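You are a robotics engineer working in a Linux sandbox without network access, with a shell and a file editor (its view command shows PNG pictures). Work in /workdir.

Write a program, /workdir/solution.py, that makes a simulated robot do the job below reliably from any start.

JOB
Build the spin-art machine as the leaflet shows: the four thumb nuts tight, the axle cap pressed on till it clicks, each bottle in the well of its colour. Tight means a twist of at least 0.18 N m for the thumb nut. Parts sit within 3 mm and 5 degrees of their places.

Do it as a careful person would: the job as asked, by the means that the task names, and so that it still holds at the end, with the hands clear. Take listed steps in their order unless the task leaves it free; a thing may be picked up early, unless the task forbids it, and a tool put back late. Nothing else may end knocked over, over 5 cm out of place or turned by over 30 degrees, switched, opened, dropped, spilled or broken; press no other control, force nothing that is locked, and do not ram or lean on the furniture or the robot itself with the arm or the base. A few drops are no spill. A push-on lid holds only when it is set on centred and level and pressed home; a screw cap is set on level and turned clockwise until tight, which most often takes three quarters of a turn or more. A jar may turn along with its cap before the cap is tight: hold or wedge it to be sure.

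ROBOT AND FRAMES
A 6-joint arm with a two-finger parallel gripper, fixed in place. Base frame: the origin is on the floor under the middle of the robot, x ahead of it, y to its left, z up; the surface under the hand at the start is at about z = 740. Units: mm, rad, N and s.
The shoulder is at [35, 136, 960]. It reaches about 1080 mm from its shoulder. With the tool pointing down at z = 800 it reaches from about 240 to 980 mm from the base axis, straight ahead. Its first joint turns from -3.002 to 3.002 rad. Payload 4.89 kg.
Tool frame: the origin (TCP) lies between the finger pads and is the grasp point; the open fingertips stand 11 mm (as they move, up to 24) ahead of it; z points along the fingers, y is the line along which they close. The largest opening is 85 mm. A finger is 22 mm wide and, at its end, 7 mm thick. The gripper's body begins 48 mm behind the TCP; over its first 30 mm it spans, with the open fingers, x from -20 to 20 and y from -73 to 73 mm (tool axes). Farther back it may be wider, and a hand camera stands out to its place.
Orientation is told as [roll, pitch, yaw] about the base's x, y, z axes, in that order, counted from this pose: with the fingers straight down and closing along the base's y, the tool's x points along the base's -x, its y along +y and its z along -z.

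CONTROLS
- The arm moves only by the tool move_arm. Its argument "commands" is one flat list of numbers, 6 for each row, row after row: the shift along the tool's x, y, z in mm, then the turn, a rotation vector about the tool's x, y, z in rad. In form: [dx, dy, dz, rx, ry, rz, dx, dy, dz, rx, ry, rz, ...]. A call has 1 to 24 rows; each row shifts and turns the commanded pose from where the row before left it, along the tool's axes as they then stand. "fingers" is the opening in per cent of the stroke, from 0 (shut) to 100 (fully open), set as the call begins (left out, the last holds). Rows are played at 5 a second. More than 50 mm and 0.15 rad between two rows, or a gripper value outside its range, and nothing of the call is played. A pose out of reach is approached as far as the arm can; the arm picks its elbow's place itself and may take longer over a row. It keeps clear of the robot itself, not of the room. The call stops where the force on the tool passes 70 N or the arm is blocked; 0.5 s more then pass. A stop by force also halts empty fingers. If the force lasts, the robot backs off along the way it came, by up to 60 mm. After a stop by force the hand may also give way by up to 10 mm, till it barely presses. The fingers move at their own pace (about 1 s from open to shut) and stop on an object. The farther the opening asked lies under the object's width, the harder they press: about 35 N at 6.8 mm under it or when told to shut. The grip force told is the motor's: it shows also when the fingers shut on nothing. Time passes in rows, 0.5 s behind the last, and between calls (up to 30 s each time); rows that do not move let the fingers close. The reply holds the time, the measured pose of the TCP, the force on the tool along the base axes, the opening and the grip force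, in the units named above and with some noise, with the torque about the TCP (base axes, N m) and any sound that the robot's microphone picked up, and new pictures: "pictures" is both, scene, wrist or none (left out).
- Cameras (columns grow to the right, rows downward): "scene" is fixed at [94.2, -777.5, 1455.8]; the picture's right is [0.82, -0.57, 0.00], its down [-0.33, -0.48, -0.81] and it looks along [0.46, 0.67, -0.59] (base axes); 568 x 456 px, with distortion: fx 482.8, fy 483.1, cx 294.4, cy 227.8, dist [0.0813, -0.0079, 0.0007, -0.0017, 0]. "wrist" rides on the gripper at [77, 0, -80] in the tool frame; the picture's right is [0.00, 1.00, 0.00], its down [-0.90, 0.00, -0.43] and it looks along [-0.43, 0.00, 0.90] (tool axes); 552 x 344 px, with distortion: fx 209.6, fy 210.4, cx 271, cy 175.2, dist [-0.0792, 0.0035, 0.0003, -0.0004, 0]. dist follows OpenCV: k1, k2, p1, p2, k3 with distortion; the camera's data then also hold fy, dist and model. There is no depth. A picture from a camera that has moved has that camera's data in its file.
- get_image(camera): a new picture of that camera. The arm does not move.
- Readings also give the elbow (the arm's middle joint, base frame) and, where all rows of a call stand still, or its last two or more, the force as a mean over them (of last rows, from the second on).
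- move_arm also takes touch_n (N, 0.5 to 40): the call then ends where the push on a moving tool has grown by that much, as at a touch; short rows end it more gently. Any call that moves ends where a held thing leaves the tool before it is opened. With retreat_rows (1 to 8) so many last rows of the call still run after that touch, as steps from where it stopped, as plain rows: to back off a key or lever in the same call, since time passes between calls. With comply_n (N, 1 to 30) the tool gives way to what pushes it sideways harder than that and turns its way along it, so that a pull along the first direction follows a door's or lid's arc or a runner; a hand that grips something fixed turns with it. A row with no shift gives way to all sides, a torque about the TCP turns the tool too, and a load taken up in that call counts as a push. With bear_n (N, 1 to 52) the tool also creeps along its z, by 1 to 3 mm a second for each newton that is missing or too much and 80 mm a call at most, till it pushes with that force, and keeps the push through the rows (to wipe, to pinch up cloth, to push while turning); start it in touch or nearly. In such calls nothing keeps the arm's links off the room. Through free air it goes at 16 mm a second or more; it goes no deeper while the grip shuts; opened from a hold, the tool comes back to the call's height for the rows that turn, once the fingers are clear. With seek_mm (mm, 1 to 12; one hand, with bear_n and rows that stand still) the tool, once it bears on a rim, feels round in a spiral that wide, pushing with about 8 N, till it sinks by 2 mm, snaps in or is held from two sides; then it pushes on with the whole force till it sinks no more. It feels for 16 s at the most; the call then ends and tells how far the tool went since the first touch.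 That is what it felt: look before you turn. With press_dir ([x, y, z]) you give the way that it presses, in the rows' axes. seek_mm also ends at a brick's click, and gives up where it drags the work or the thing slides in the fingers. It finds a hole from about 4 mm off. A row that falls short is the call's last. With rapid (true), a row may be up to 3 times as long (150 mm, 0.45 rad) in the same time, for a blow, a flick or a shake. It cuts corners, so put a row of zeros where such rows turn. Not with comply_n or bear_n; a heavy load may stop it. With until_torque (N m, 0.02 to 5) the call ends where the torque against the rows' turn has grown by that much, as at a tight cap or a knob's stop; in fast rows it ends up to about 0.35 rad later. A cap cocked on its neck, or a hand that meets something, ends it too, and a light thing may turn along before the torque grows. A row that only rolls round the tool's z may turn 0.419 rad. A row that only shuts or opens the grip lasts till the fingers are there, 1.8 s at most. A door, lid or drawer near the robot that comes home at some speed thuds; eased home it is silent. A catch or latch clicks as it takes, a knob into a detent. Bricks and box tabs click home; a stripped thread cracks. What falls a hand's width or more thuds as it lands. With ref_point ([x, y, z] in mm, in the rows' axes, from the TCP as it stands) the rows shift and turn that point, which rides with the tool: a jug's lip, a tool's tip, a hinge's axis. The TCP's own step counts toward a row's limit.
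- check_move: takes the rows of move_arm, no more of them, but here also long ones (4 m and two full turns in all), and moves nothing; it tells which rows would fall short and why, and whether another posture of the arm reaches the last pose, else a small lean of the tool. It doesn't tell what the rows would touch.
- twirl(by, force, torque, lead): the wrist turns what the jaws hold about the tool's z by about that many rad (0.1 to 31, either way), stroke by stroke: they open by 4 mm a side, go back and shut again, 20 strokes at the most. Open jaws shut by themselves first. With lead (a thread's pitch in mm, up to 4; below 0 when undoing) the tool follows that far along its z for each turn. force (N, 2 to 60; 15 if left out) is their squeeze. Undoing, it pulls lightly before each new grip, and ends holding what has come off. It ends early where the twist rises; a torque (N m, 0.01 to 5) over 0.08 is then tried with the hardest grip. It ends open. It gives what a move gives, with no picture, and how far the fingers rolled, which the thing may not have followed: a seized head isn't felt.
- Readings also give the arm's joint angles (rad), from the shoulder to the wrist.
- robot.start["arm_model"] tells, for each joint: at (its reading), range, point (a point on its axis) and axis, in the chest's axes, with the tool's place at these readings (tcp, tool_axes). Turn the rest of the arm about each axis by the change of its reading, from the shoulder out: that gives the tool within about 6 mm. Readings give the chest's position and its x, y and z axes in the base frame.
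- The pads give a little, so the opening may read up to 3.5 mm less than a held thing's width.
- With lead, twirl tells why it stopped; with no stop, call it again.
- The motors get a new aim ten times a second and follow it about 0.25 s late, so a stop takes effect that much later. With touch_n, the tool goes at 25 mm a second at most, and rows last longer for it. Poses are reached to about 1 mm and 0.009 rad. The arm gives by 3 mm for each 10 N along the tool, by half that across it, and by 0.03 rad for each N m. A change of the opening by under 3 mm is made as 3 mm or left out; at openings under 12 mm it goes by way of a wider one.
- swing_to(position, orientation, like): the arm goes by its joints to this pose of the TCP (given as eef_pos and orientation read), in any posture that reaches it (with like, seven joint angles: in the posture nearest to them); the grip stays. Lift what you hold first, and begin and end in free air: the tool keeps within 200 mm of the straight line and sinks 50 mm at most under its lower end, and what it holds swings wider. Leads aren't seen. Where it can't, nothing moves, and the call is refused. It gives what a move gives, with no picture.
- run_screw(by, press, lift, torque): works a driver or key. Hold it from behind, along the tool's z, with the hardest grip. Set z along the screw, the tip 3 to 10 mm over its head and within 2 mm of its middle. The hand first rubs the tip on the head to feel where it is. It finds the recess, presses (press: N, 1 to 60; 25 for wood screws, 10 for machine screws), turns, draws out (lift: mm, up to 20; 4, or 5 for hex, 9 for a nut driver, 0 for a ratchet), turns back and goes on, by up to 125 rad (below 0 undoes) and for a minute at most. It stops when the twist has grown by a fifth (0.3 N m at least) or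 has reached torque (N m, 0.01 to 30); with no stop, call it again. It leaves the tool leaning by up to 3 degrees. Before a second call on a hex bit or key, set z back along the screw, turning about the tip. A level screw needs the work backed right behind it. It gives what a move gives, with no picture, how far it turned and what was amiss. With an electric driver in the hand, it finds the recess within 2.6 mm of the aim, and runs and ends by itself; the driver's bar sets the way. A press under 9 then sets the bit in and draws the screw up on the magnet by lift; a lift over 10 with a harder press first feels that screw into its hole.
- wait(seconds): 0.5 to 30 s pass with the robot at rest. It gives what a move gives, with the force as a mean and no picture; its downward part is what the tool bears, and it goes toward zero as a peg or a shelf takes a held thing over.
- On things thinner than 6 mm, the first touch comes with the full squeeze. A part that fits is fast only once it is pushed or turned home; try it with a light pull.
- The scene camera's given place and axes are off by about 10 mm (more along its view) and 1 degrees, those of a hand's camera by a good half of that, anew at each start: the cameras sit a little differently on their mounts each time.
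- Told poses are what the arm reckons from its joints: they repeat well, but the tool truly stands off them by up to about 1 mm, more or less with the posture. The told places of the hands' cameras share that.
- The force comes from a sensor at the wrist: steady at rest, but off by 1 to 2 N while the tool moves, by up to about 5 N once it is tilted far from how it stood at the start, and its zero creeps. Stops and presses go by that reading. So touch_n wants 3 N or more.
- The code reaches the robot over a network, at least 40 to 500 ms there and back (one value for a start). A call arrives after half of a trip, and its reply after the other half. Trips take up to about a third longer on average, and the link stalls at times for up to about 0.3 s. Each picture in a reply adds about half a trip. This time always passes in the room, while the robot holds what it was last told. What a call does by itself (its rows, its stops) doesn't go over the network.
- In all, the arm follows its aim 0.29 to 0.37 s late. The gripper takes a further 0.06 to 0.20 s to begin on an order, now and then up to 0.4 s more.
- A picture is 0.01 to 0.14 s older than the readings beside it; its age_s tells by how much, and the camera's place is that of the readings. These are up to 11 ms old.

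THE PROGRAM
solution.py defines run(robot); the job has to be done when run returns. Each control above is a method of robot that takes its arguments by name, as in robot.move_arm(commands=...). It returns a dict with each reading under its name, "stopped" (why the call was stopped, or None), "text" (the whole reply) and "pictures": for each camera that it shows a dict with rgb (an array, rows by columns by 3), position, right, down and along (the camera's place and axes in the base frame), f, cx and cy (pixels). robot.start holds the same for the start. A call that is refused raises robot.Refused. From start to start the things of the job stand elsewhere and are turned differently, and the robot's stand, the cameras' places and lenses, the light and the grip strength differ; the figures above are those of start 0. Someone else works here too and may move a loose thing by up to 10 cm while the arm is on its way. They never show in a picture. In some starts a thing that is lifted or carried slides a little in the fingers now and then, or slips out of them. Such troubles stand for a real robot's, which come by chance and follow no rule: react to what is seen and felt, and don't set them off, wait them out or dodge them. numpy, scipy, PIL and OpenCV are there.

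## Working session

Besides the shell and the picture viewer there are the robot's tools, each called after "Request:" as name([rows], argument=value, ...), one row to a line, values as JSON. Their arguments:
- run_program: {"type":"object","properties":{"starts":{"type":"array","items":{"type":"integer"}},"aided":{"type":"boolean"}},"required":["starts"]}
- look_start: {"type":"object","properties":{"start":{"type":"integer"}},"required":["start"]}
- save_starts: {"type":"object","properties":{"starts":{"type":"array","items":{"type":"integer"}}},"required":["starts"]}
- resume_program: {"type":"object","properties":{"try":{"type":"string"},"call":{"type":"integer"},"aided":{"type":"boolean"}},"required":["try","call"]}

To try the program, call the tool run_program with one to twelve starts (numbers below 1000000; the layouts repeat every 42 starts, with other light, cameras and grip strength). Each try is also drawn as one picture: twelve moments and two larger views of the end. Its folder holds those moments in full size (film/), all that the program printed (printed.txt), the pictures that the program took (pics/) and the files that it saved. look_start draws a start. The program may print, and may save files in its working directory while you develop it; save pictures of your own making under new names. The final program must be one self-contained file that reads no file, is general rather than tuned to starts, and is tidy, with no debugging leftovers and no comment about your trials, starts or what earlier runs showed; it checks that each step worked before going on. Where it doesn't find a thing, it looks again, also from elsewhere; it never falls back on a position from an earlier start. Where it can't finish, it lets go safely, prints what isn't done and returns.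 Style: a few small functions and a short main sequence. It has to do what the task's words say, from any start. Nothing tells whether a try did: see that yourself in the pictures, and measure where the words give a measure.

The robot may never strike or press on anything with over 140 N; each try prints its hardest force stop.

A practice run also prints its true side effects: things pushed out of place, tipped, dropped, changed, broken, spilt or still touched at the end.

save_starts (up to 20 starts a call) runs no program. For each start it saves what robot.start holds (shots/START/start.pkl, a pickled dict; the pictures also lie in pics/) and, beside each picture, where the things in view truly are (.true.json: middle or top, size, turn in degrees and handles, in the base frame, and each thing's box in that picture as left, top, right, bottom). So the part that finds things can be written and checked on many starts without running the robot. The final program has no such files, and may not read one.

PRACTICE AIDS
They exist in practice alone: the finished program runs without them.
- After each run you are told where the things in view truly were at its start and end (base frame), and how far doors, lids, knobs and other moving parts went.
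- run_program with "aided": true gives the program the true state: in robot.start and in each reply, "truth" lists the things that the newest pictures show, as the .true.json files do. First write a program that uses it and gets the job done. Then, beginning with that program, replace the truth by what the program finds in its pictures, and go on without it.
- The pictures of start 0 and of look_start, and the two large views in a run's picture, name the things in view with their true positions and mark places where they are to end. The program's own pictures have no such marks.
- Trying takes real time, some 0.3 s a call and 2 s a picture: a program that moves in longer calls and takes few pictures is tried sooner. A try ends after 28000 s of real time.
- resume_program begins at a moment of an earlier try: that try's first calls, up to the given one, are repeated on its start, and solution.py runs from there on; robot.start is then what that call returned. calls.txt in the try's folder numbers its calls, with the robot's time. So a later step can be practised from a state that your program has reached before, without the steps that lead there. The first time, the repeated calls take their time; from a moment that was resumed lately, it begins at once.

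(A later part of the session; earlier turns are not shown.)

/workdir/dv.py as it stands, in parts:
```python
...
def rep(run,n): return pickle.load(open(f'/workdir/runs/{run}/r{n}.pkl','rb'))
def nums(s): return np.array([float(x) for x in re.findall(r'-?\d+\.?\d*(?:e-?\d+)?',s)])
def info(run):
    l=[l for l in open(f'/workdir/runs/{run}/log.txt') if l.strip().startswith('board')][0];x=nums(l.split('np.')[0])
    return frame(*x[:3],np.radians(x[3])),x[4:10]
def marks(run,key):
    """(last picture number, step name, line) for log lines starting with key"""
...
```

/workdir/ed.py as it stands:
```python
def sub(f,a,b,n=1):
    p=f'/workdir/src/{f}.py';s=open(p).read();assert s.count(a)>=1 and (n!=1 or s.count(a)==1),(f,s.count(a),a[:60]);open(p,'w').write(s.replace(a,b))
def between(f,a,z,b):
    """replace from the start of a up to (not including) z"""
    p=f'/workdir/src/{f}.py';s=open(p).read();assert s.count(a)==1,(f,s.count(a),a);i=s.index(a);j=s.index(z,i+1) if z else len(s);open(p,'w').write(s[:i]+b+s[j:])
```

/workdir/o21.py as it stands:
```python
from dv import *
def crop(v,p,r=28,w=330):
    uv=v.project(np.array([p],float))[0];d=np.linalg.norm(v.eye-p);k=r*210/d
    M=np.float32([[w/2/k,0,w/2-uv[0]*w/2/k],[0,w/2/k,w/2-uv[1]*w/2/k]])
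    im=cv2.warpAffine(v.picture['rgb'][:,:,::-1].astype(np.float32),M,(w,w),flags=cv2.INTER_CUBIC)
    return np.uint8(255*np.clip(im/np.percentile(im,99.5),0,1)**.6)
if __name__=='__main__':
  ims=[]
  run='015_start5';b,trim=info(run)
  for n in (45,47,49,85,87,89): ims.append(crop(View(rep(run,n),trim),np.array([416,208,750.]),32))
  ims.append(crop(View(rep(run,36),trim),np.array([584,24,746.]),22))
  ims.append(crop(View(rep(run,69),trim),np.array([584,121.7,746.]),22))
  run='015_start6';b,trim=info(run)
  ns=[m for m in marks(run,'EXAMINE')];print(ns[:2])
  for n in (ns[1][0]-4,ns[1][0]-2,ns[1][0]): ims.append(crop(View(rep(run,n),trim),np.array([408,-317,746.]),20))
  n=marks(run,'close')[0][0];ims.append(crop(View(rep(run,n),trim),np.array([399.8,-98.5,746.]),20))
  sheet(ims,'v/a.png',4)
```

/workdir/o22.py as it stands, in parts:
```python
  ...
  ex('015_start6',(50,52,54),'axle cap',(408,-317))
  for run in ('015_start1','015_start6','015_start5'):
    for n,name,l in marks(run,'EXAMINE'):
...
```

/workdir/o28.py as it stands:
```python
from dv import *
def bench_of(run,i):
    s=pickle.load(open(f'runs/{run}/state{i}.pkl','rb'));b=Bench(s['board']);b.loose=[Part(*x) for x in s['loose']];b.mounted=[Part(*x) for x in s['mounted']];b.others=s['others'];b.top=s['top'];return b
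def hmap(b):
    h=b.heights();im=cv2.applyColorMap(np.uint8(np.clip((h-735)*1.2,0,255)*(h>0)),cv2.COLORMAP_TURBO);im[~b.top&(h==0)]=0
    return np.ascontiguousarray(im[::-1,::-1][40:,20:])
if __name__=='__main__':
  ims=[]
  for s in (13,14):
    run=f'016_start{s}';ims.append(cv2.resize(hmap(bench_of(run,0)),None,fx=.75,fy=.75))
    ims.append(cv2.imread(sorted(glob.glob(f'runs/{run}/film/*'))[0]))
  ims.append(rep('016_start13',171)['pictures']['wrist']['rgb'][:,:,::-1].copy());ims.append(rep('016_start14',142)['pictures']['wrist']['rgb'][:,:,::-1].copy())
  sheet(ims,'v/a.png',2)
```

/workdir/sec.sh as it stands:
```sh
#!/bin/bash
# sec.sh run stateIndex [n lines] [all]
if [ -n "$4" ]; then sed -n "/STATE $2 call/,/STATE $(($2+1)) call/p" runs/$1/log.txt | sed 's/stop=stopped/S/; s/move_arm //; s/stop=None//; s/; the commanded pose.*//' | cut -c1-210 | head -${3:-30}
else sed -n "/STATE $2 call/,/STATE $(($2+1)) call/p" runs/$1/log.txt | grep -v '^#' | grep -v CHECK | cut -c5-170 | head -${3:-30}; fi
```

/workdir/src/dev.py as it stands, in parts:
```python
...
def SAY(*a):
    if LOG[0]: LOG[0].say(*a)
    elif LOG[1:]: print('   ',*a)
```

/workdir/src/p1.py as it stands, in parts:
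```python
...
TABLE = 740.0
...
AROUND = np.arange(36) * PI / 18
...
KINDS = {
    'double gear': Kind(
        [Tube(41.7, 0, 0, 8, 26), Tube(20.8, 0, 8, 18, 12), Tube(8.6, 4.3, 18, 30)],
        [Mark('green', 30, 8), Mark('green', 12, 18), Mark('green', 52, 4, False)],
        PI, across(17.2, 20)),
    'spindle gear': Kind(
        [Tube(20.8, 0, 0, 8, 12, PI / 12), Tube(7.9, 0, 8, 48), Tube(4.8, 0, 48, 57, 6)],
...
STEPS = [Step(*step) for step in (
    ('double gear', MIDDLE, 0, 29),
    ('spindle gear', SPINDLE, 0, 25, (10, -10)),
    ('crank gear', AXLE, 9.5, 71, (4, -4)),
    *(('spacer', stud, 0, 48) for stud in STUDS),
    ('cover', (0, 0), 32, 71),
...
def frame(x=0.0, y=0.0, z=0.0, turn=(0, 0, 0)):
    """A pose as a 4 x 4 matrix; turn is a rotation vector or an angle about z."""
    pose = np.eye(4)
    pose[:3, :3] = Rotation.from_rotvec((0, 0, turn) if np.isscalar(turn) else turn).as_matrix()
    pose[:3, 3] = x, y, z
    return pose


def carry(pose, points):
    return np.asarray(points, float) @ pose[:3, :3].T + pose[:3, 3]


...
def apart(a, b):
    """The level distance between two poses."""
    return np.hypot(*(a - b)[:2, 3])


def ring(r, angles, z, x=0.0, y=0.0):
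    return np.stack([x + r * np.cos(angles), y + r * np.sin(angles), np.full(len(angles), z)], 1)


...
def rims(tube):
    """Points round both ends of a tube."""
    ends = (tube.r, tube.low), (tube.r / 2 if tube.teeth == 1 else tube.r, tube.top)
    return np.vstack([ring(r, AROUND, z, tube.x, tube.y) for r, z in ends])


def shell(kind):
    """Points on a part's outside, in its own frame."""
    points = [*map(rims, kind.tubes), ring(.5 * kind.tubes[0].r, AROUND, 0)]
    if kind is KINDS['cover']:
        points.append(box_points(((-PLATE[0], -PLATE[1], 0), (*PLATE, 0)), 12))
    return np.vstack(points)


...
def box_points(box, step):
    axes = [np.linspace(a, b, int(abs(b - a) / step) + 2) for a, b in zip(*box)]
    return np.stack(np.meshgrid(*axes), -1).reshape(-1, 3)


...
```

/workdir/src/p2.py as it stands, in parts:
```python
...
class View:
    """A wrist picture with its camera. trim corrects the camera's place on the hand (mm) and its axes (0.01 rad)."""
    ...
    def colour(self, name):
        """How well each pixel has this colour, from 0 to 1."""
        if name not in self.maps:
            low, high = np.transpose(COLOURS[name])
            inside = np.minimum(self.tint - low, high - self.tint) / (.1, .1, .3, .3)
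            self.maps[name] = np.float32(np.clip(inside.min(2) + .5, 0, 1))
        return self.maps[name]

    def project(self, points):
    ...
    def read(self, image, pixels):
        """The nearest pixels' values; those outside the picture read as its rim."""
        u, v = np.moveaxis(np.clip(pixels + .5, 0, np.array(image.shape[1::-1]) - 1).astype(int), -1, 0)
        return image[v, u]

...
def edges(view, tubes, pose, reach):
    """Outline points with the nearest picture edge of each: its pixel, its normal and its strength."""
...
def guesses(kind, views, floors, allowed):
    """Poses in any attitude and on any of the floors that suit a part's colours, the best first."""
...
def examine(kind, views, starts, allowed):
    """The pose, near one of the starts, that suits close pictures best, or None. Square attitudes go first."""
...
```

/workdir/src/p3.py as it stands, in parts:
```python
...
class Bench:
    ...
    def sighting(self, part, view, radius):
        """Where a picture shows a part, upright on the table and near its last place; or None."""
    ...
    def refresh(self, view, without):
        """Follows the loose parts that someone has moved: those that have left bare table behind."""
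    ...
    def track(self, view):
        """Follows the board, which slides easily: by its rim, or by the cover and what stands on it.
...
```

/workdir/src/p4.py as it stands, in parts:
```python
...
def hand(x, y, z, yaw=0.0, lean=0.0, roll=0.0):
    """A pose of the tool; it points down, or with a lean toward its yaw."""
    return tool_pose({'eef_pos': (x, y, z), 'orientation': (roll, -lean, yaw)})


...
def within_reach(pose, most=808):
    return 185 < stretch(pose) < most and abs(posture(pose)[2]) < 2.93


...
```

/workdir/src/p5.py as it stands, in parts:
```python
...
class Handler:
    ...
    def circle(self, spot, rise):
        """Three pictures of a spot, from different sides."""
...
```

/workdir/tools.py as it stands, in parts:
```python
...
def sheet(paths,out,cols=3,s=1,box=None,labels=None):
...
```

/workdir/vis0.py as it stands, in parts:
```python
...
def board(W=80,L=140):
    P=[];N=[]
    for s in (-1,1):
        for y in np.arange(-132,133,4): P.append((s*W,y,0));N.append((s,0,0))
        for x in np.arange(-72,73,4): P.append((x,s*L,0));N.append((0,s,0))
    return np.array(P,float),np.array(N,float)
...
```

View /workdir/v/a.png

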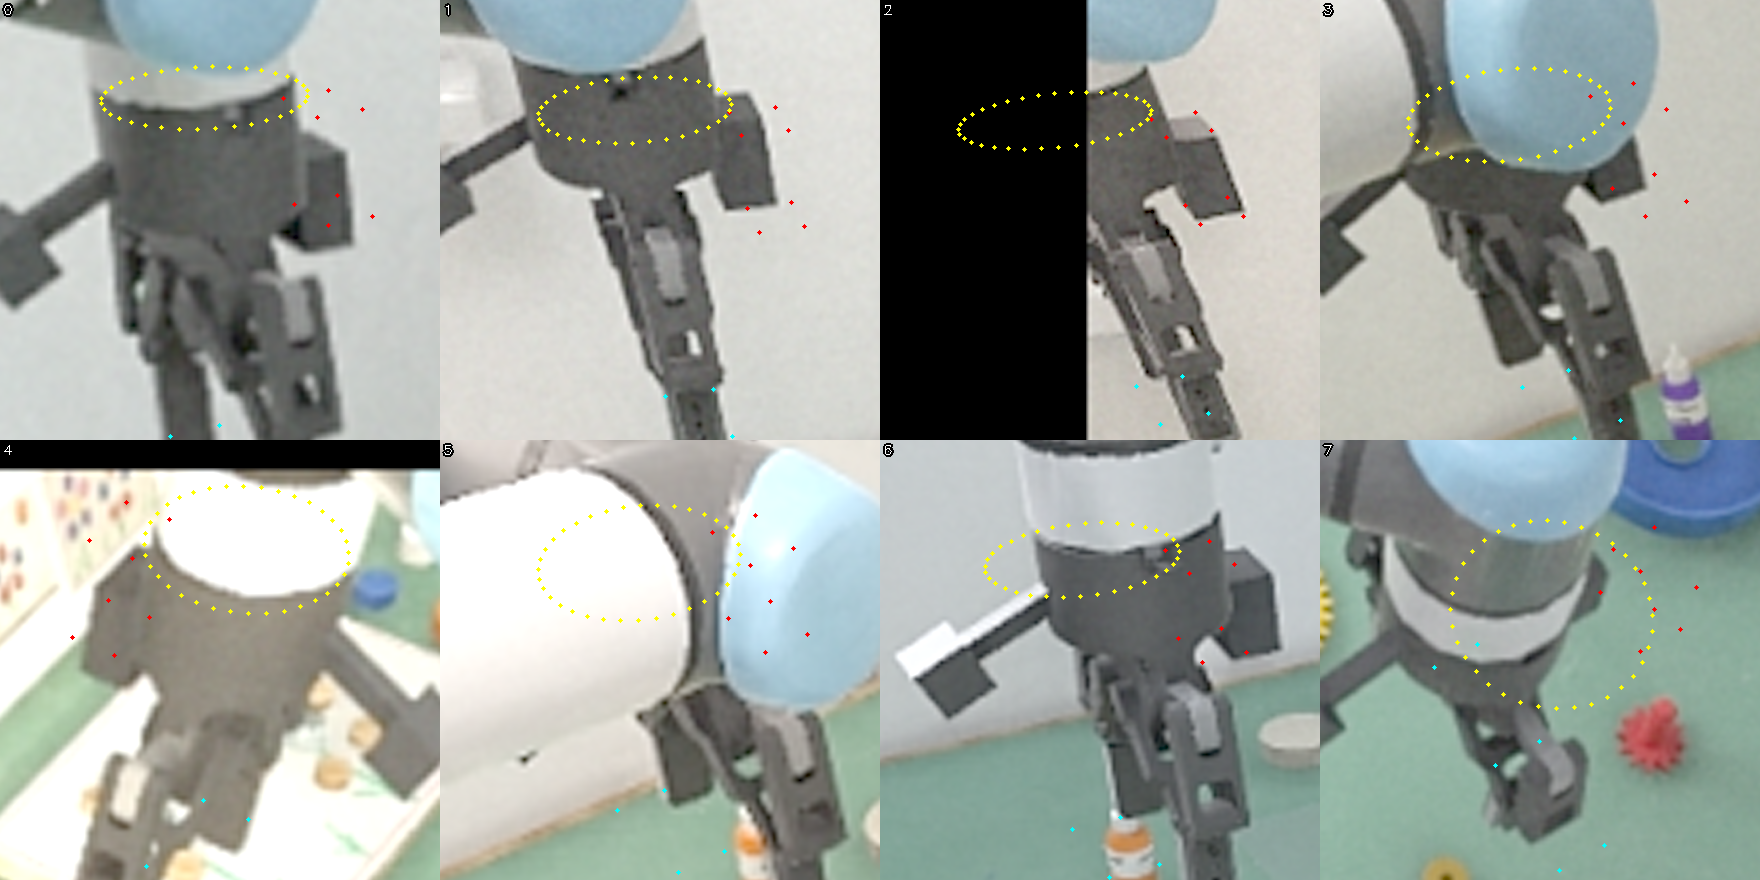

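```bash
cd /workdir; python - <<'P'
from ed import *
between('p4',"# The underside of the wrist's",'\n\ndef hand(','''# The underside of the wrist's housings and of the forearm, from the forearm's end.
BOWL = np.vstack([ring(40 * np.sin(angle), AROUND[::4] + angle, -40 * np.cos(angle)) for angle in (.2, .6, 1, 1.5)])
FOREARM = np.vstack([BOWL + middle for end in ((0, 134, -12), (-230, 7, 57)) for middle in np.linspace((0, -12, 0), end, 12)])
''')
between('p4','    """Points of the gripper\'s body with','    return body,','''    """Points of the gripper's body with the camera, and of the fingers."""
    boxes = [((35, -24, -115), (108, 24, -68)), ((-55, -14, -120), (-38, 14, -80))]
    body = np.vstack([*(box_points(box, 11) for box in boxes), *(ring(40, AROUND[::2], z) for z in range(-300, -77, 12))])
''')
between('p4','        barred = (touching','        return np.sqrt(touching','''        barred = (touching[:len(forearm), 3].any() or forearm[:, 2].min() < TABLE + 20 or body[:, 2].min() < TABLE + 4
                  or not within_reach(pose))
''')
P
sed -i 's/\[f.008_start{s}. for s in (0,1,2,3,4,5,6,7,8,9,10,11)\]/["012_start0","012_start3","013_start8"]+[f"014_start{s}" for s in (1,2,5,6,11)]/; s/Pool(8)/Pool(2)/' o32.py; time OMP_NUM_THREADS=1 python o32.py
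```

```text
start0 crank [739. -69.] c=0 ylr=[-24.  -0.   0.] s=582  way=0 1s
start0 axle cap [303. -72.] c=0 ylr=[-50. -15.   0.] s=197  way=0 1s
start0 purple bottle [827. 483.] c=0 ylr=[20.  5.  0.] s=777  way=0 5s
start3 spacer [990. 455.] c=1 ylr=[-70.  -0.  34.] s=799  way=0 3s
start3 canvas [785. 653.] c=0 ylr=[30. 20.  0.] s=787  way=0 3s
start3 crank [883. 109.] c=0 ylr=[ 7. -0.  0.] s=735  way=0 1s
start3 orange bottle [903. 662.] c=3 ylr=[-130.  -50.    4.] s=805  way=0 3s
start8 crank gear [ 907. -372.] c=0 ylr=[-30.   5.   0.] s=795  way=0 1s
start8 spacer [928. 293.] c=0 ylr=[-0.  5.  0.] s=786  way=0 5s
start8 spacer [986. 421.] c=0 ylr=[10. 30.  0.] s=796  way=0 3s
start8 canvas [892. 547.] c=0 ylr=[30. 25.  0.] s=788  way=0 3s
start8 crank [905. -39.] c=0 ylr=[-14.  -0.   0.] s=738  way=0 1s
start1 spacer [867. 472.] c=0 ylr=[20. 10.  0.] s=783  way=0 4s
start1 crank [742.  47.] c=0 ylr=[-6. -0.  0.] s=575  way=0 1s
start2 spacer [987. -88.] c=0 ylr=[-10.  10.  -0.] s=778  way=0 4s
start2 canvas [655. 696.] c=0 ylr=[40.  5.  0.] s=785  way=0 4s
start2 purple bottle [772. 615.] c=0 ylr=[30. 10.  0.] s=790  way=0 4s
start5 spacer [ 941. -224.] c=0 ylr=[-20.   5.   0.] s=779  way=0 4s
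start5 turntable [ 979. -309.] c=0 ylr=[-60.  10.   0.] s=799  way=0 1s
start5 crank [856.  26.] c=0 ylr=[-10.  -0.   0.] s=676  way=0 1s
start5 purple bottle [945. 504.] c=0 ylr=[20. 30.  0.] s=795  way=0 3s
start6 spacer [863. 438.] c=0 ylr=[-40.   5.   0.] s=798  way=0 4s
start6 spacer [925. 489.] c=0 ylr=[10. 25. -0.] s=791  way=0 4s
start6 crank [799. 139.] c=0 ylr=[23. -0.  0.] s=649  way=0 1s
start11 spacer [926. 421.] c=0 ylr=[-20.  20.   0.] s=797  way=0 4s
start11 spacer [900. 522.] c=0 ylr=[20. 20.  0.] s=799  way=0 4s
start11 crank [804.  48.] c=0 ylr=[-6. -0.  0.] s=638  way=0 1s
start11 orange bottle [771. 633.] c=0 ylr=[40. 10.  0.] s=800  way=0 4s
start12 spacer [898. 348.] c=0 ylr=[10.  5.  0.] s=777  way=0 4s
start12 purple bottle [816. 500.] c=0 ylr=[40.  5.  0.] s=777  way=0 4s
start13 spacer [861. 451.] c=0 ylr=[-100.   -5.    0.] s=797  way=0 4s
start13 spacer [975. 450.] c=8 ylr=[-80.  15.  34.] s=806  way=0 3s
start13 thumb nut [363. -55.] c=0 ylr=[-40.  -5.   0.] s=208  way=0 1s
start13 canvas [845. 641.] c=0 ylr=[30. 30.  0.] s=792  way=0 3s
start14 spacer [904. 621.] c=1251 ylr=[-110.  -30.   34.] s=802 fingers n=1 by 26 at [880. 550. 854.] way=43 3s
start14 crank [720. 297.] c=0 ylr=[14. -0.  0.] s=643  way=0 1s
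start14 orange bottle [609. 813.] c=0 ylr=[50. 20.  0.] s=790  way=0 3s
start15 spacer [952. 253.] c=0 ylr=[10.  5.  0.] s=797  way=0 4s
start15 turntable [1031. -343.] c=0 ylr=[-30.  30.   0.] s=799  way=0 1s
start15 crank [949. -53.] c=0 ylr=[-13.  -0.   0.] s=778  way=0 1s
start15 purple bottle [1037.  354.] c=1 ylr=[170. -45.   0.] s=803  way=0 3s
start16 spacer [949. 359.] c=0 ylr=[10. 15. -0.] s=787  way=0 4s
start16 splash guard [ 942. -361.] c=0 ylr=[-30.  15.   0.] s=780  way=0 1s
start17 spacer [780. 583.] c=0 ylr=[30.  5.  0.] s=796  way=0 4s
start17 canvas [764. 687.] c=0 ylr=[40. 20.  0.] s=793  way=0 3s
start17 crank [801. 126.] c=0 ylr=[-5. -0.  0.] s=641  way=0 1s
start17 purple bottle [904. 571.] c=0 ylr=[30. 30.  0.] s=794  way=0 3s
start18 spacer [901. 477.] c=0 ylr=[-130.  -15.    0.] s=798  way=0 4s
start18 turntable [1012. -216.] c=0 ylr=[-20.  15.  -0.] s=799  way=0 1s
start18 canvas [839. 561.] c=0 ylr=[30. 15.  0.] s=788  way=0 3s
start18 crank [887.  94.] c=0 ylr=[-4. -0.  0.] s=719  way=0 1s
start19 canvas [779. 628.] c=0 ylr=[30. 15.  0.] s=784  way=0 4s
start19 crank [833. 179.] c=0 ylr=[ 6. -5.  0.] s=705  way=0 1s
start19 orange bottle [849. 695.] c=0 ylr=[-110.  -45.    0.] s=807  way=0 3s
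real	2m32.255s
user	4m53.695s
sys	0m1.430s
```

```bash
cd /workdir; cat > o35.py <<'P'
from dv import *
from o28 import bench_of
def one(run):
    out=[];b0,trim=info(run);i=None;pics=[];n=0;T=0;N=0
    for l in open(f'runs/{run}/log.txt'):
        t=l.strip()
        if t.startswith('STATE'): i=int(t.split()[1]);b=bench_of(run,i);step=STEPS[i];seat=b.board@frame(*step.place)
        if l.startswith('#') and 'pictures' in l[:90]: n=int(l[1:].split()[0])
        if i is not None and (t.startswith('sight') or t.startswith('track')):
            v=View(rep(run,n),trim);me=min([p for p in b.loose if p.name==step.name],key=lambda p:apart(p.pose,seat))
            old=[p.pose for p in b.loose];calls=[];orig=b.sighting
            b.sighting=lambda p,*a:(calls.append(p.name),orig(p,*a))[1]
            t0=time.time();b.refresh(v,me);T+=time.time()-t0;N+=1;del b.sighting
            if calls: out.append(f'{run} st{i} #{n} {t[:5]} {calls} '+str([(p.name,o[:2,3],p.pose[:2,3]) for p,o in zip(b.loose,old) if p.pose is not o]))
    return out+[f'{run} {N} views {T/max(N,1):.2f}s']
if __name__=='__main__':
    from multiprocessing import Pool
    for o in Pool(2).map(one,[f'016_start{s}' for s in range(12,20)]): print('\n'.join(o))
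P
OMP_NUM_THREADS=1 python o35.py; grep MOVED runs/016*/log.txt
```

```text
016_start12 12 views 0.02s
016_start13 45 views 0.02s
016_start14 52 views 0.02s
016_start15 42 views 0.02s
016_start16 13 views 0.02s
016_start17 st8 #288 track ['splash guard'] []
016_start17 st8 #310 track ['splash guard'] []
016_start17 st8 #332 track ['splash guard'] []
016_start17 st8 #354 track ['splash guard'] []
016_start17 st8 #376 track ['splash guard'] []
016_start17 26 views 0.03s
016_start18 75 views 0.02s
016_start19 73 views 0.02s
```

```bash
cd /workdir; cat > o36.py <<'P'
from dv import *
from o28 import bench_of
run='016_start17';b0,trim=info(run);b=bench_of(run,0);g=[p for p in b.loose if p.name=='splash guard'][0];print(g.pose[:3,3],b.board[:2,3])
ns=[m[0] for m in sorted(marks(run,'track')+marks(run,'sight'))]
print(ns)
ims=[]
for n in ns[:6]+[ns[10],ns[15],288]:
    v=View(rep(run,n),trim);im=v.picture['rgb'][:,:,::-1].copy()
    px=v.project(carry(g.pose,ring(36,AROUND,4)))
    for u in px: cv2.circle(im,tuple(np.int32(u)),1,(0,0,255),-1)
    p=b.sighting(g,v,130)
    print(n,v.read(v.colour('table')*v.free,px).mean().round(2),v.read(v.free,px).mean().round(2),None if p is None else p[:2,3])
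    ims.append(im)
sheet(ims,'v/a.png',3,s=.9)
P
python o36.py; grep -h "close\|^ *fit" runs/016_start17/log.txt | head -0
```

```text
[761.63 -45.59 739.52] [658.17 190.96]
[32, 48, 50, 67, 69, 85, 87, 96, 127, 129, 144, 146, 162, 165, 176, 191, 193, 208, 210, 219, 242, 288, 310, 332, 354, 376]
32 0.47 1.0 [692.26 -30.87]
48 0.28 1.0 [694.45 -15.88]
50 0.33 0.39 None
67 0.3 1.0 [694.17 -17.6 ]
69 0.0 0.44 [694.29 -13.96]
85 0.3 1.0 [694.42 -17.47]
144 0.3 1.0 [693.96 -18.99]
191 0.3 1.0 [693.93 -19.28]
288 1.0 1.0 None
```

View /workdir/v/a.png

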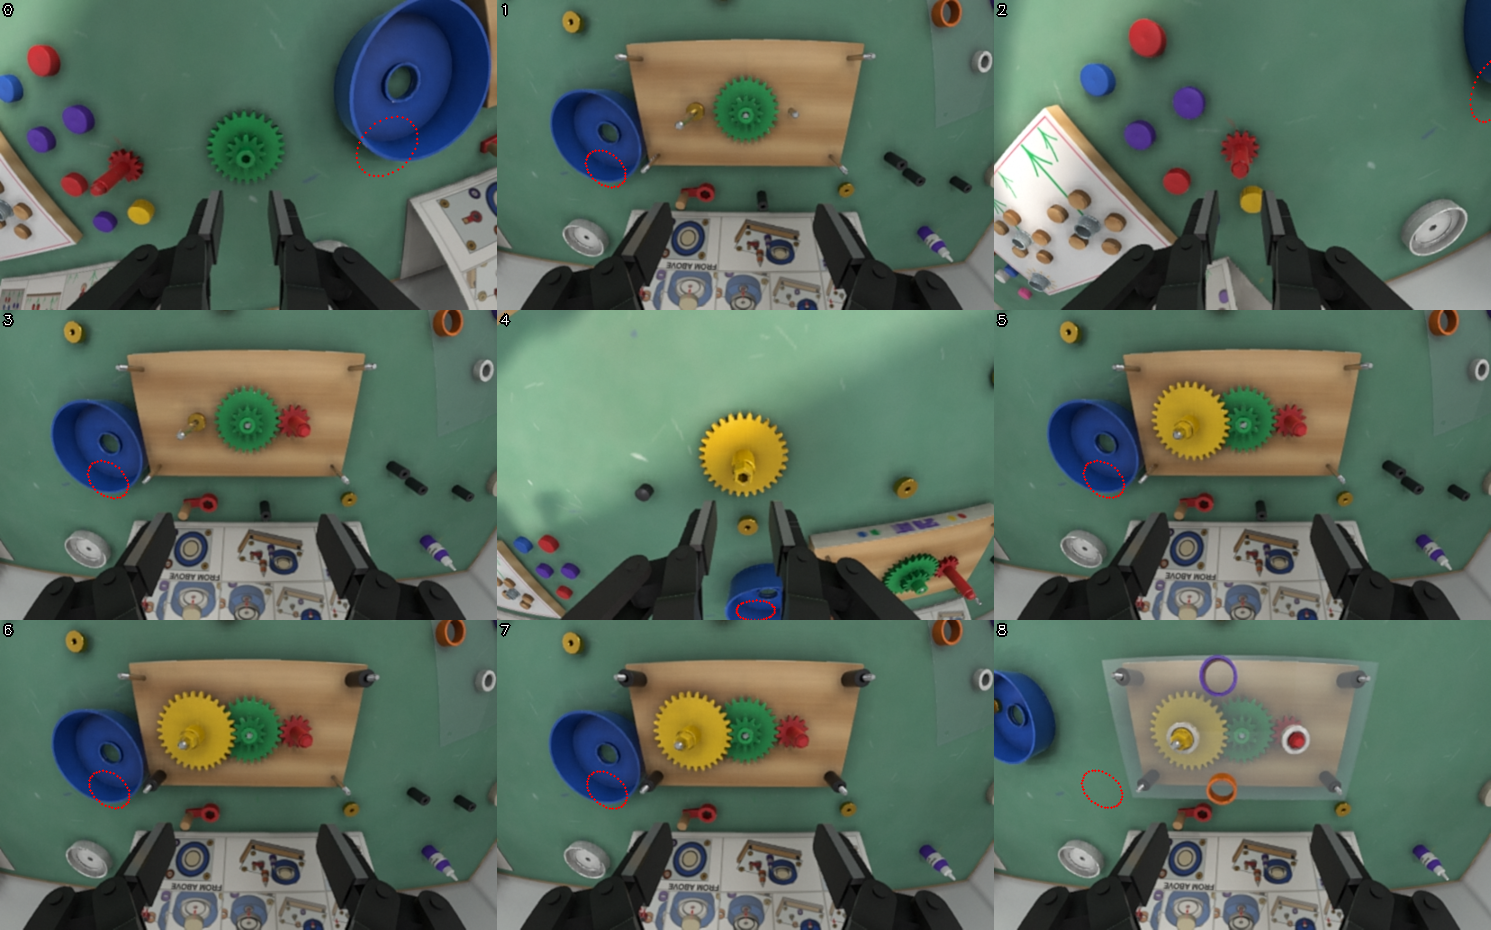

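```bash
cd /workdir; python - <<'P'
from ed import *
between('p3','    def refresh(','    def track(','''    def refresh(self, view, without):
        """Follows the loose parts that someone has moved: those where bare table shows in their place."""
        bare = view.colour('table') * view.free
        for part in self.loose:
            rings = [ring(mark.r, AROUND, mark.z, mark.x, mark.y) for mark in part.kind.marks if mark.shows]
            if part is not without and view.read(bare, view.project(carry(part.pose, rings))).mean(1).max() > .4:
                pose = self.sighting(part, view, 130)
                if pose is not None and apart(pose, part.pose) > 15:
                    SAY('REFRESH', part.name, part.pose[:2, 3], pose[:2, 3])
                    part.pose = pose

''')
P
sed -i 's/if calls: out/C+=len(calls)\n            if any(p.pose is not o for p,o in zip(b.loose,old)): out/; s/T=0;N=0/T=0;N=0;C=0/; s/{N} views/{N} views {C} searches/' o35.py; OMP_NUM_THREADS=1 python o35.py
```

```text
016_start12 12 views 0 searches 0.02s
016_start13 45 views 0 searches 0.02s
016_start14 52 views 0 searches 0.02s
016_start15 42 views 0 searches 0.02s
016_start16 13 views 0 searches 0.02s
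016_start17 st0 #32 sight ['splash guard'] [('splash guard', array([761.63, -45.59]), array([692.26, -30.87]))]
016_start17 st1 #67 track ['splash guard'] [('splash guard', array([761.63, -45.59]), array([694.17, -17.6 ]))]
016_start17 st2 #85 track ['splash guard'] [('splash guard', array([761.63, -45.59]), array([694.42, -17.47]))]
016_start17 st3 #96 track ['splash guard'] [('splash guard', array([761.63, -45.59]), array([694.58, -17.87]))]
016_start17 st4 #144 track ['splash guard'] [('splash guard', array([761.63, -45.59]), array([693.96, -18.99]))]
016_start17 st5 #162 track ['splash guard'] [('splash guard', array([761.63, -45.59]), array([693.86, -19.12]))]
016_start17 st6 #191 track ['splash guard'] [('splash guard', array([761.63, -45.59]), array([693.93, -19.28]))]
016_start17 st7 #208 track ['splash guard'] [('splash guard', array([761.63, -45.59]), array([694.25, -19.25]))]
016_start17 st8 #219 track ['splash guard'] [('splash guard', array([761.63, -45.59]), array([701.18, -19.94]))]
016_start17 st8 #288 track ['splash guard'] [('splash guard', array([701.18, -19.94]), array([ 634.58, -118.27]))]
016_start17 st8 #332 track ['splash guard'] [('splash guard', array([ 634.58, -118.27]), array([ 633.06, -163.73]))]
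016_start17 26 views 11 searches 0.08s
016_start18 75 views 1 searches 0.02s
016_start19 73 views 1 searches 0.02s
```

```bash
cd /workdir; ./sec.sh 016_start16 2 22; ./sec.sh 016_start17 8 40 | cut -c1-130
```

```text
STATE 2 call 64
===== crank gear
plan crank gear [ 792.59 -208.88] cost 0.0
sight [(array([ 793.08, -209.06]), 1.33)]
fit [ 793.15 -209.33  739.72] 7.1 0.64
close [-0.11  0.51  1.06] tool [ 0.85  0.13 38.12] turn 12.16 0.64
in hand [ 0.81  0.11 39.03] change [-0.03 -0.02  0.91] [ 0.07 -0.07 -0.25] -0.07
seat cost 2.6 err [0.55 0.94 0.05 0.   0.   0.  ]
RESULT crank gear gap 57.6 [ 0.72 -0.78]
SEEK gap 57.5 [-1.67 -1.78] it sank and bears agai
SEEK gap 57.6 [-4.05 -2.94] it sank and bears agai
SEEK gap 50.3 [ 0.69 -5.58] it sank and bears agai
TWIST 4.0
RESULT crank gear gap 52.5 [ 0.82 -5.28]
SEEK gap -0.3 [ 1.64 -6.96] it sank and bears agai
track [-0.27  0.49] -0.25 180 [757.32  40.23]
after [0.  1.2] 0.25
TROUBLE the crank gear does not look right [787.5  40.4 935. ] 
track [-0.18 -0.08] 0.02 181 [757.15  40.15]
ranked [(180, 5.44), (0, 4.39), (0, 0.0)]
EXAMINE [757.   -20.77 779.72] 120 [757.25 -20.97 786.5 ] tilt 180.0 foot 735.5 0.47
ranked [(0, 4.12), (0, 0.0), (0, 0.0)]
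STATE 8 call 208
===== thumb nut
plan thumb nut [543.1  -28.46] cost 0.0
sight [(array([544.28, -28.96]), 1.56)]
fit [543.99 -28.81 739.52] -4.1 0.59
close [0.1  0.14 0.68] tool [ 0.04  0.28 27.11] turn -0.0 0.83
TROUBLE stopped in row 5: the held thing left the tool; the commanded pose is  [630.6  -5.2 812.2] 
track [ 0.18 -0.15] 0.02 0.49 [659.42 188.71]
ranked [(0, 19.19), (25, 13.88), (19, 13.6)]
EXAMINE [630.55  -4.83 779.52] 120 [575.25 -20.59 740.5 ] tilt 0.0 foot 740.5 0.73
ranked [(0, 16.45), (180, 7.83), (18, 7.36)]
EXAMINE [575.25 -20.59 745.1 ] 75 [575.12 -20.63 740.65] tilt 0.0 foot 740.6 0.8
plan thumb nut [575.12 -20.63] cost 0.1
close [0.18 0.02 0.01] tool [-0.28 -0.2  27.65] turn -0.0 0.81
TROUBLE stopped in row 10: the held thing left the tool; the commanded pose is [720.1  64.2 862.9] 
track [-0.25  0.23] -0.04 0.51 [659.17 188.94]
ranked [(16, 14.49), (180, 11.76), (12, 11.28)]
EXAMINE [720.47  63.86 779.52] 120 [677.59   2.81 743.9 ] tilt 16.4 foot 742.1 0.85
ranked [(180, 7.4), (0, 7.25), (14, 6.52)]
EXAMINE [678.62   2.02 748.32] 75 [679.95   0.85 758.63] tilt 180.0 foot 745.6 0.61
plan lean thumb nut [679.95   0.85] cost 545.6 [26.    4.    3.14  0.    0.  ] -180.0 [-65.7  -0.    0. ]
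close [0. 0. 0.] tool [-0.73 -0.73 11.86] turn 0.0 0.56
aside [ 612.36 -179.87  756.68] pitch -180 [-113.15  -66.      0.  ] tilt 114
ranked [(21, 8.46), (180, 8.17), (0, 7.65)]
EXAMINE [ 614.   -176.    779.52] 120 [ 611.69 -184.34  745.07] tilt 20.5 foot 742.8 0.76
ranked [(20, 5.68), (24, 4.35), (10, 4.24)]
EXAMINE [ 611.3  -185.9   749.38] 75 [ 612.63 -185.25  744.8 ] tilt 19.8 foot 742.6 0.49
plan lean thumb nut [ 612.63 -185.25] cost 0.9 [26.    4.    5.59  0.    0.  ] 0.0 [-121.51  -19.71    1.49]
TROUBLE something is in the way of the fingers [ 606.7 -193.6  775.9] 
track [-0.06 -0.2 ] 0.03 0.49 [659.12 188.74]
ranked [(21, 11.55), (180, 9.99), (0, 9.89)]
EXAMINE [ 611.72 -186.51  779.52] 120 [ 612.43 -194.02  744.9 ] tilt 20.8 foot 742.6 0.82
ranked [(180, 5.9), (0, 5.54), (33, 4.61)]
EXAMINE [ 611.82 -195.53  749.2 ] 75 [ 610.66 -198.05  758.37] tilt 180.0 foot 745.4 0.48
plan lean thumb nut [ 610.66 -198.05] cost 420.1 [26.    4.    5.93  0.    0.  ] 115.0 [-25.03 -65.     0.  ]
TROUBLE something is in the way of the fingers [ 622.3 -207.2  794.4] 
track [-0.05 -0.04] 0.01 0.5 [659.06 188.7 ]
ranked [(180, 10.28), (0, 9.24), (16, 9.06)]
EXAMINE [ 610.66 -198.05  779.52] 120 [ 613.79 -192.55  758.56] tilt 180.0 foot 745.6 0.62
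ranked [(16, 5.72), (180, 5.62), (0, 5.36)]
```

```bash
cd /workdir; cat > o37.py <<'P'
from dv import *
import dv
from o28 import bench_of
from o21 import crop
def cases():
    C=[('015_start5',(85,87,89),'thumb nut',(420,208),0),('015_start5',(45,47,49),'thumb nut',(420,208),0),('015_start6',(43,45,47),'axle cap',(408,-317),0)]
    for run in ('015_start1','015_start6','015_start5','016_start13','016_start14','016_start15','016_start16','016_start17','016_start18','016_start19'):
        st=0;n=0;seen=0;P=[]
        for l in open(f'runs/{run}/log.txt'):
            t=l.strip()
            if t.startswith('STATE'): st=int(t.split()[1])
            if t.startswith('====='): name=t[6:]
            if l.startswith('#') and 'pictures' in l[:90]: P.append(int(l[1:].split()[0]))
            if t.startswith('EXAMINE') and '] 75 [' in t and (run[2]=='6' or name in('spacer','purple bottle','spindle gear')):
                seen+=1
                if seen<=(6 if run[-2:]=='17' else 3): C.append((run,tuple(P[-3:]),name,tuple(nums(t)[4:6]),st))
    return C
def merit2(view, tubes, pose):
    points, pixels, normals, strength = edges(view, tubes, pose, 1)
    if len(points) < 10:
        return 0.0
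    misses = ((view.project(carry(pose, points)) - pixels) * normals).sum(1)
    inside = np.zeros_like(view.free)
    for tube in tubes:
        corners = np.int32(view.project(carry(pose, rims(tube))) * 16)
        cv2.fillConvexPoly(inside, cv2.convexHull(corners), 255, cv2.LINE_AA, 4)
    near = (cv2.dilate(inside, np.ones((13, 13))) > 127) & (view.free > 0)
    shape, hues = (values - values.mean(0) for values in (inside[near], view.tint[near][:, :2]))
    explained = ((shape @ hues) ** 2).sum() / ((shape @ shape) * (hues ** 2).sum() + 1e-6)
    return max(np.sum(np.sqrt(strength) * np.exp(-2 * misses ** 2)-.2),0)/100 / (1.02 - explained)
M0=dv.merit
def one(c):
    run,ns,name,spot,st=c;b0,trim=info(run);V=[View(rep(run,n),trim) for n in ns];k=KINDS[name]
    b=bench_of(run,st);part=min([p for p in b.loose if p.name==name],key=lambda p:apart(p.pose,frame(*spot)))
    b.loose=[part];seat=b.board@frame(*STEPS[st].place,STEPS[st].seat)
    a=partial(b.may_hold,part,np.r_[spot,0],95);floors=np.r_[[b.table]*6,b.table+4,b.board[2,3]+np.array([0,0,12,36,36]),seat[2,3]]
    G=[seat,*guesses(k,V,floors,a)];s=f'{run} {ns[0]} {name}: ';ims=[]
    for m in MS:
        dv.merit=m;got=[];dv.SAY=lambda *x:got.append(x[1]);p=examine(k,V,G,a);s+=f'{got[-1]} foot {carry(p,part.shell)[:,2].min():.1f} | ' if p is not None else 'none | '
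    if p is not None: ims=[crop(v,carry(p,part.shell.mean(0)),np.ptp(part.shell,axis=0).max()*.8,150) for v in V]
    return s,ims
MS=[M0,merit2]
if __name__=='__main__':
    from multiprocessing import Pool
    I=[];L=[]
    for i,(s,ims) in enumerate(Pool(2).map(one,cases(),1)): print(i,s);I+=ims;L+=[str(i)]*len(ims)
    sheet(I,'v/a.png',12,labels=L)
P
time OMP_NUM_THREADS=1 python o37.py
```

```text
0 015_start5 85 thumb nut: [(180, 8.02), (9, 6.79), (18, 5.7)] foot 741.2 | [(180, 12.09), (10, 7.87), (18, 6.45)] foot 741.2 | 
1 015_start5 45 thumb nut: [(90, 6.73), (90, 5.42), (90, 3.72)] foot 740.4 | [(90, 7.22), (90, 5.7), (134, 2.86)] foot 740.4 | 
2 015_start6 43 axle cap: [(90, 8.57), (0, 6.77), (90, 6.55)] foot 740.6 | [(90, 6.79), (0, 4.35), (105, 4.22)] foot 740.6 | 
3 015_start1 51 spacer: [(90, 5.42), (90, 5.4), (71, 3.92)] foot 741.1 | [(90, 4.7), (90, 4.67), (70, 1.76)] foot 741.1 | 
4 015_start1 117 purple bottle: [(90, 4.94), (105, 2.46), (105, 2.04)] foot 742.1 | [(90, 8.54), (105, 2.64), (105, 2.15)] foot 742.1 | 
5 015_start6 87 spindle gear: [(105, 6.7), (0, 0.0), (0, 0.0)] foot 739.6 | [(105, 13.18), (0, 0.0), (0, 0.0)] foot 739.6 | 
6 015_start5 116 spacer: [(90, 5.12), (90, 5.05), (105, 3.4)] foot 740.4 | [(90, 3.92), (90, 3.74), (105, 1.77)] foot 740.4 | 
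7 016_start13 65 spindle gear: [(0, 5.23), (0, 0.0), (0, 0.0)] foot 740.4 | [(0, 11.86), (0, 0.0), (0, 0.0)] foot 740.4 | 
8 016_start13 187 spacer: [(40, 2.56), (140, 2.35), (135, 2.34)] foot 752.4 | [(135, 2.12), (45, 2.04), (7, 1.91)] foot 744.6 | 
9 016_start13 211 spacer: [(2, 2.46), (177, 2.41), (0, 1.76)] foot 737.6 | [(177, 2.47), (3, 2.37), (0, 1.22)] foot 736.7 | 
10 016_start14 158 spacer: [(0, 1.56), (164, 1.49), (16, 1.48)] foot 736.8 | [(16, 1.2), (0, 1.18), (164, 1.15)] foot 739.0 | 
11 016_start14 184 spacer: [(180, 2.34), (0, 2.32), (18, 2.08)] foot 738.6 | [(180, 2.13), (0, 2.11), (17, 1.68)] foot 738.6 | 
12 016_start14 214 spacer: [(0, 2.09), (180, 2.01), (10, 1.54)] foot 739.1 | [(0, 1.95), (176, 1.85), (10, 1.26)] foot 739.1 | 
13 016_start16 101 crank gear: [(0, 4.12), (0, 0.0), (0, 0.0)] foot 778.9 | [(0, 22.37), (0, 0.0), (0, 0.0)] foot 778.9 | 
14 016_start16 108 crank gear: [(0, 4.43), (0, 0.0), (0, 0.0)] foot 778.9 | [(0, 25.24), (0, 0.0), (0, 0.0)] foot 778.9 | 
15 016_start16 134 crank gear: [(0, 4.12), (0, 0.0), (10, 0.0)] foot 778.8 | [(0, 22.51), (0, 0.0), (10, 0.0)] foot 778.8 | 
16 016_start17 105 spacer: [(180, 4.06), (0, 4.05), (0, 2.56)] foot 740.4 | [(180, 4.03), (0, 4.0), (0, 1.96)] foot 740.4 | 
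17 016_start17 228 thumb nut: [(0, 16.54), (180, 7.71), (20, 6.92)] foot 740.6 | [(0, 21.43), (180, 8.92), (21, 8.04)] foot 740.6 | 
18 016_start17 251 thumb nut: [(180, 7.49), (0, 7.21), (90, 5.89)] foot 745.6 | [(180, 11.93), (0, 8.75), (16, 7.67)] foot 745.6 | 
19 016_start17 276 thumb nut: [(19, 5.62), (21, 4.65), (14, 3.72)] foot 742.6 | [(18, 6.2), (170, 6.07), (10, 4.99)] foot 742.6 | 
20 016_start17 297 thumb nut: [(180, 5.9), (0, 5.52), (32, 4.74)] foot 745.4 | [(180, 8.95), (0, 6.32), (15, 6.02)] foot 745.4 | 
21 016_start17 319 thumb nut: [(180, 5.7), (15, 5.58), (0, 5.38)] foot 745.3 | [(180, 8.49), (0, 6.19), (30, 5.92)] foot 745.3 | 
22 016_start18 505 crank: [(0, 4.69), (0, 1.77), (116, 1.69)] foot 740.6 | [(0, 9.82), (0, 2.74), (105, 1.4)] foot 740.6 | 
23 016_start18 581 crank: [(0, 4.72), (18, 2.13), (137, 1.6)] foot 740.8 | [(0, 9.94), (2, 2.55), (136, 2.1)] foot 740.8 | 
24 016_start18 657 crank: [(0, 4.41), (16, 2.18), (90, 1.4)] foot 740.7 | [(0, 9.12), (25, 1.87), (134, 1.61)] foot 740.7 | 
25 016_start19 333 splash guard: [(0, 3.65), (180, 3.04), (174, 1.24)] foot 740.7 | [(0, 28.21), (180, 21.34), (171, 1.99)] foot 740.7 | 
26 016_start19 356 splash guard: [(0, 3.87), (180, 3.25), (175, 1.42)] foot 740.6 | [(0, 30.91), (180, 23.8), (175, 6.16)] foot 740.6 | 
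27 016_start19 506 crank: [(0, 4.93), (122, 1.35), (123, 1.32)] foot 740.2 | [(0, 10.61), (15, 2.85), (125, 1.46)] foot 740.2 | 
real	5m31.172s
user	10m49.025s
sys	0m0.654s
```

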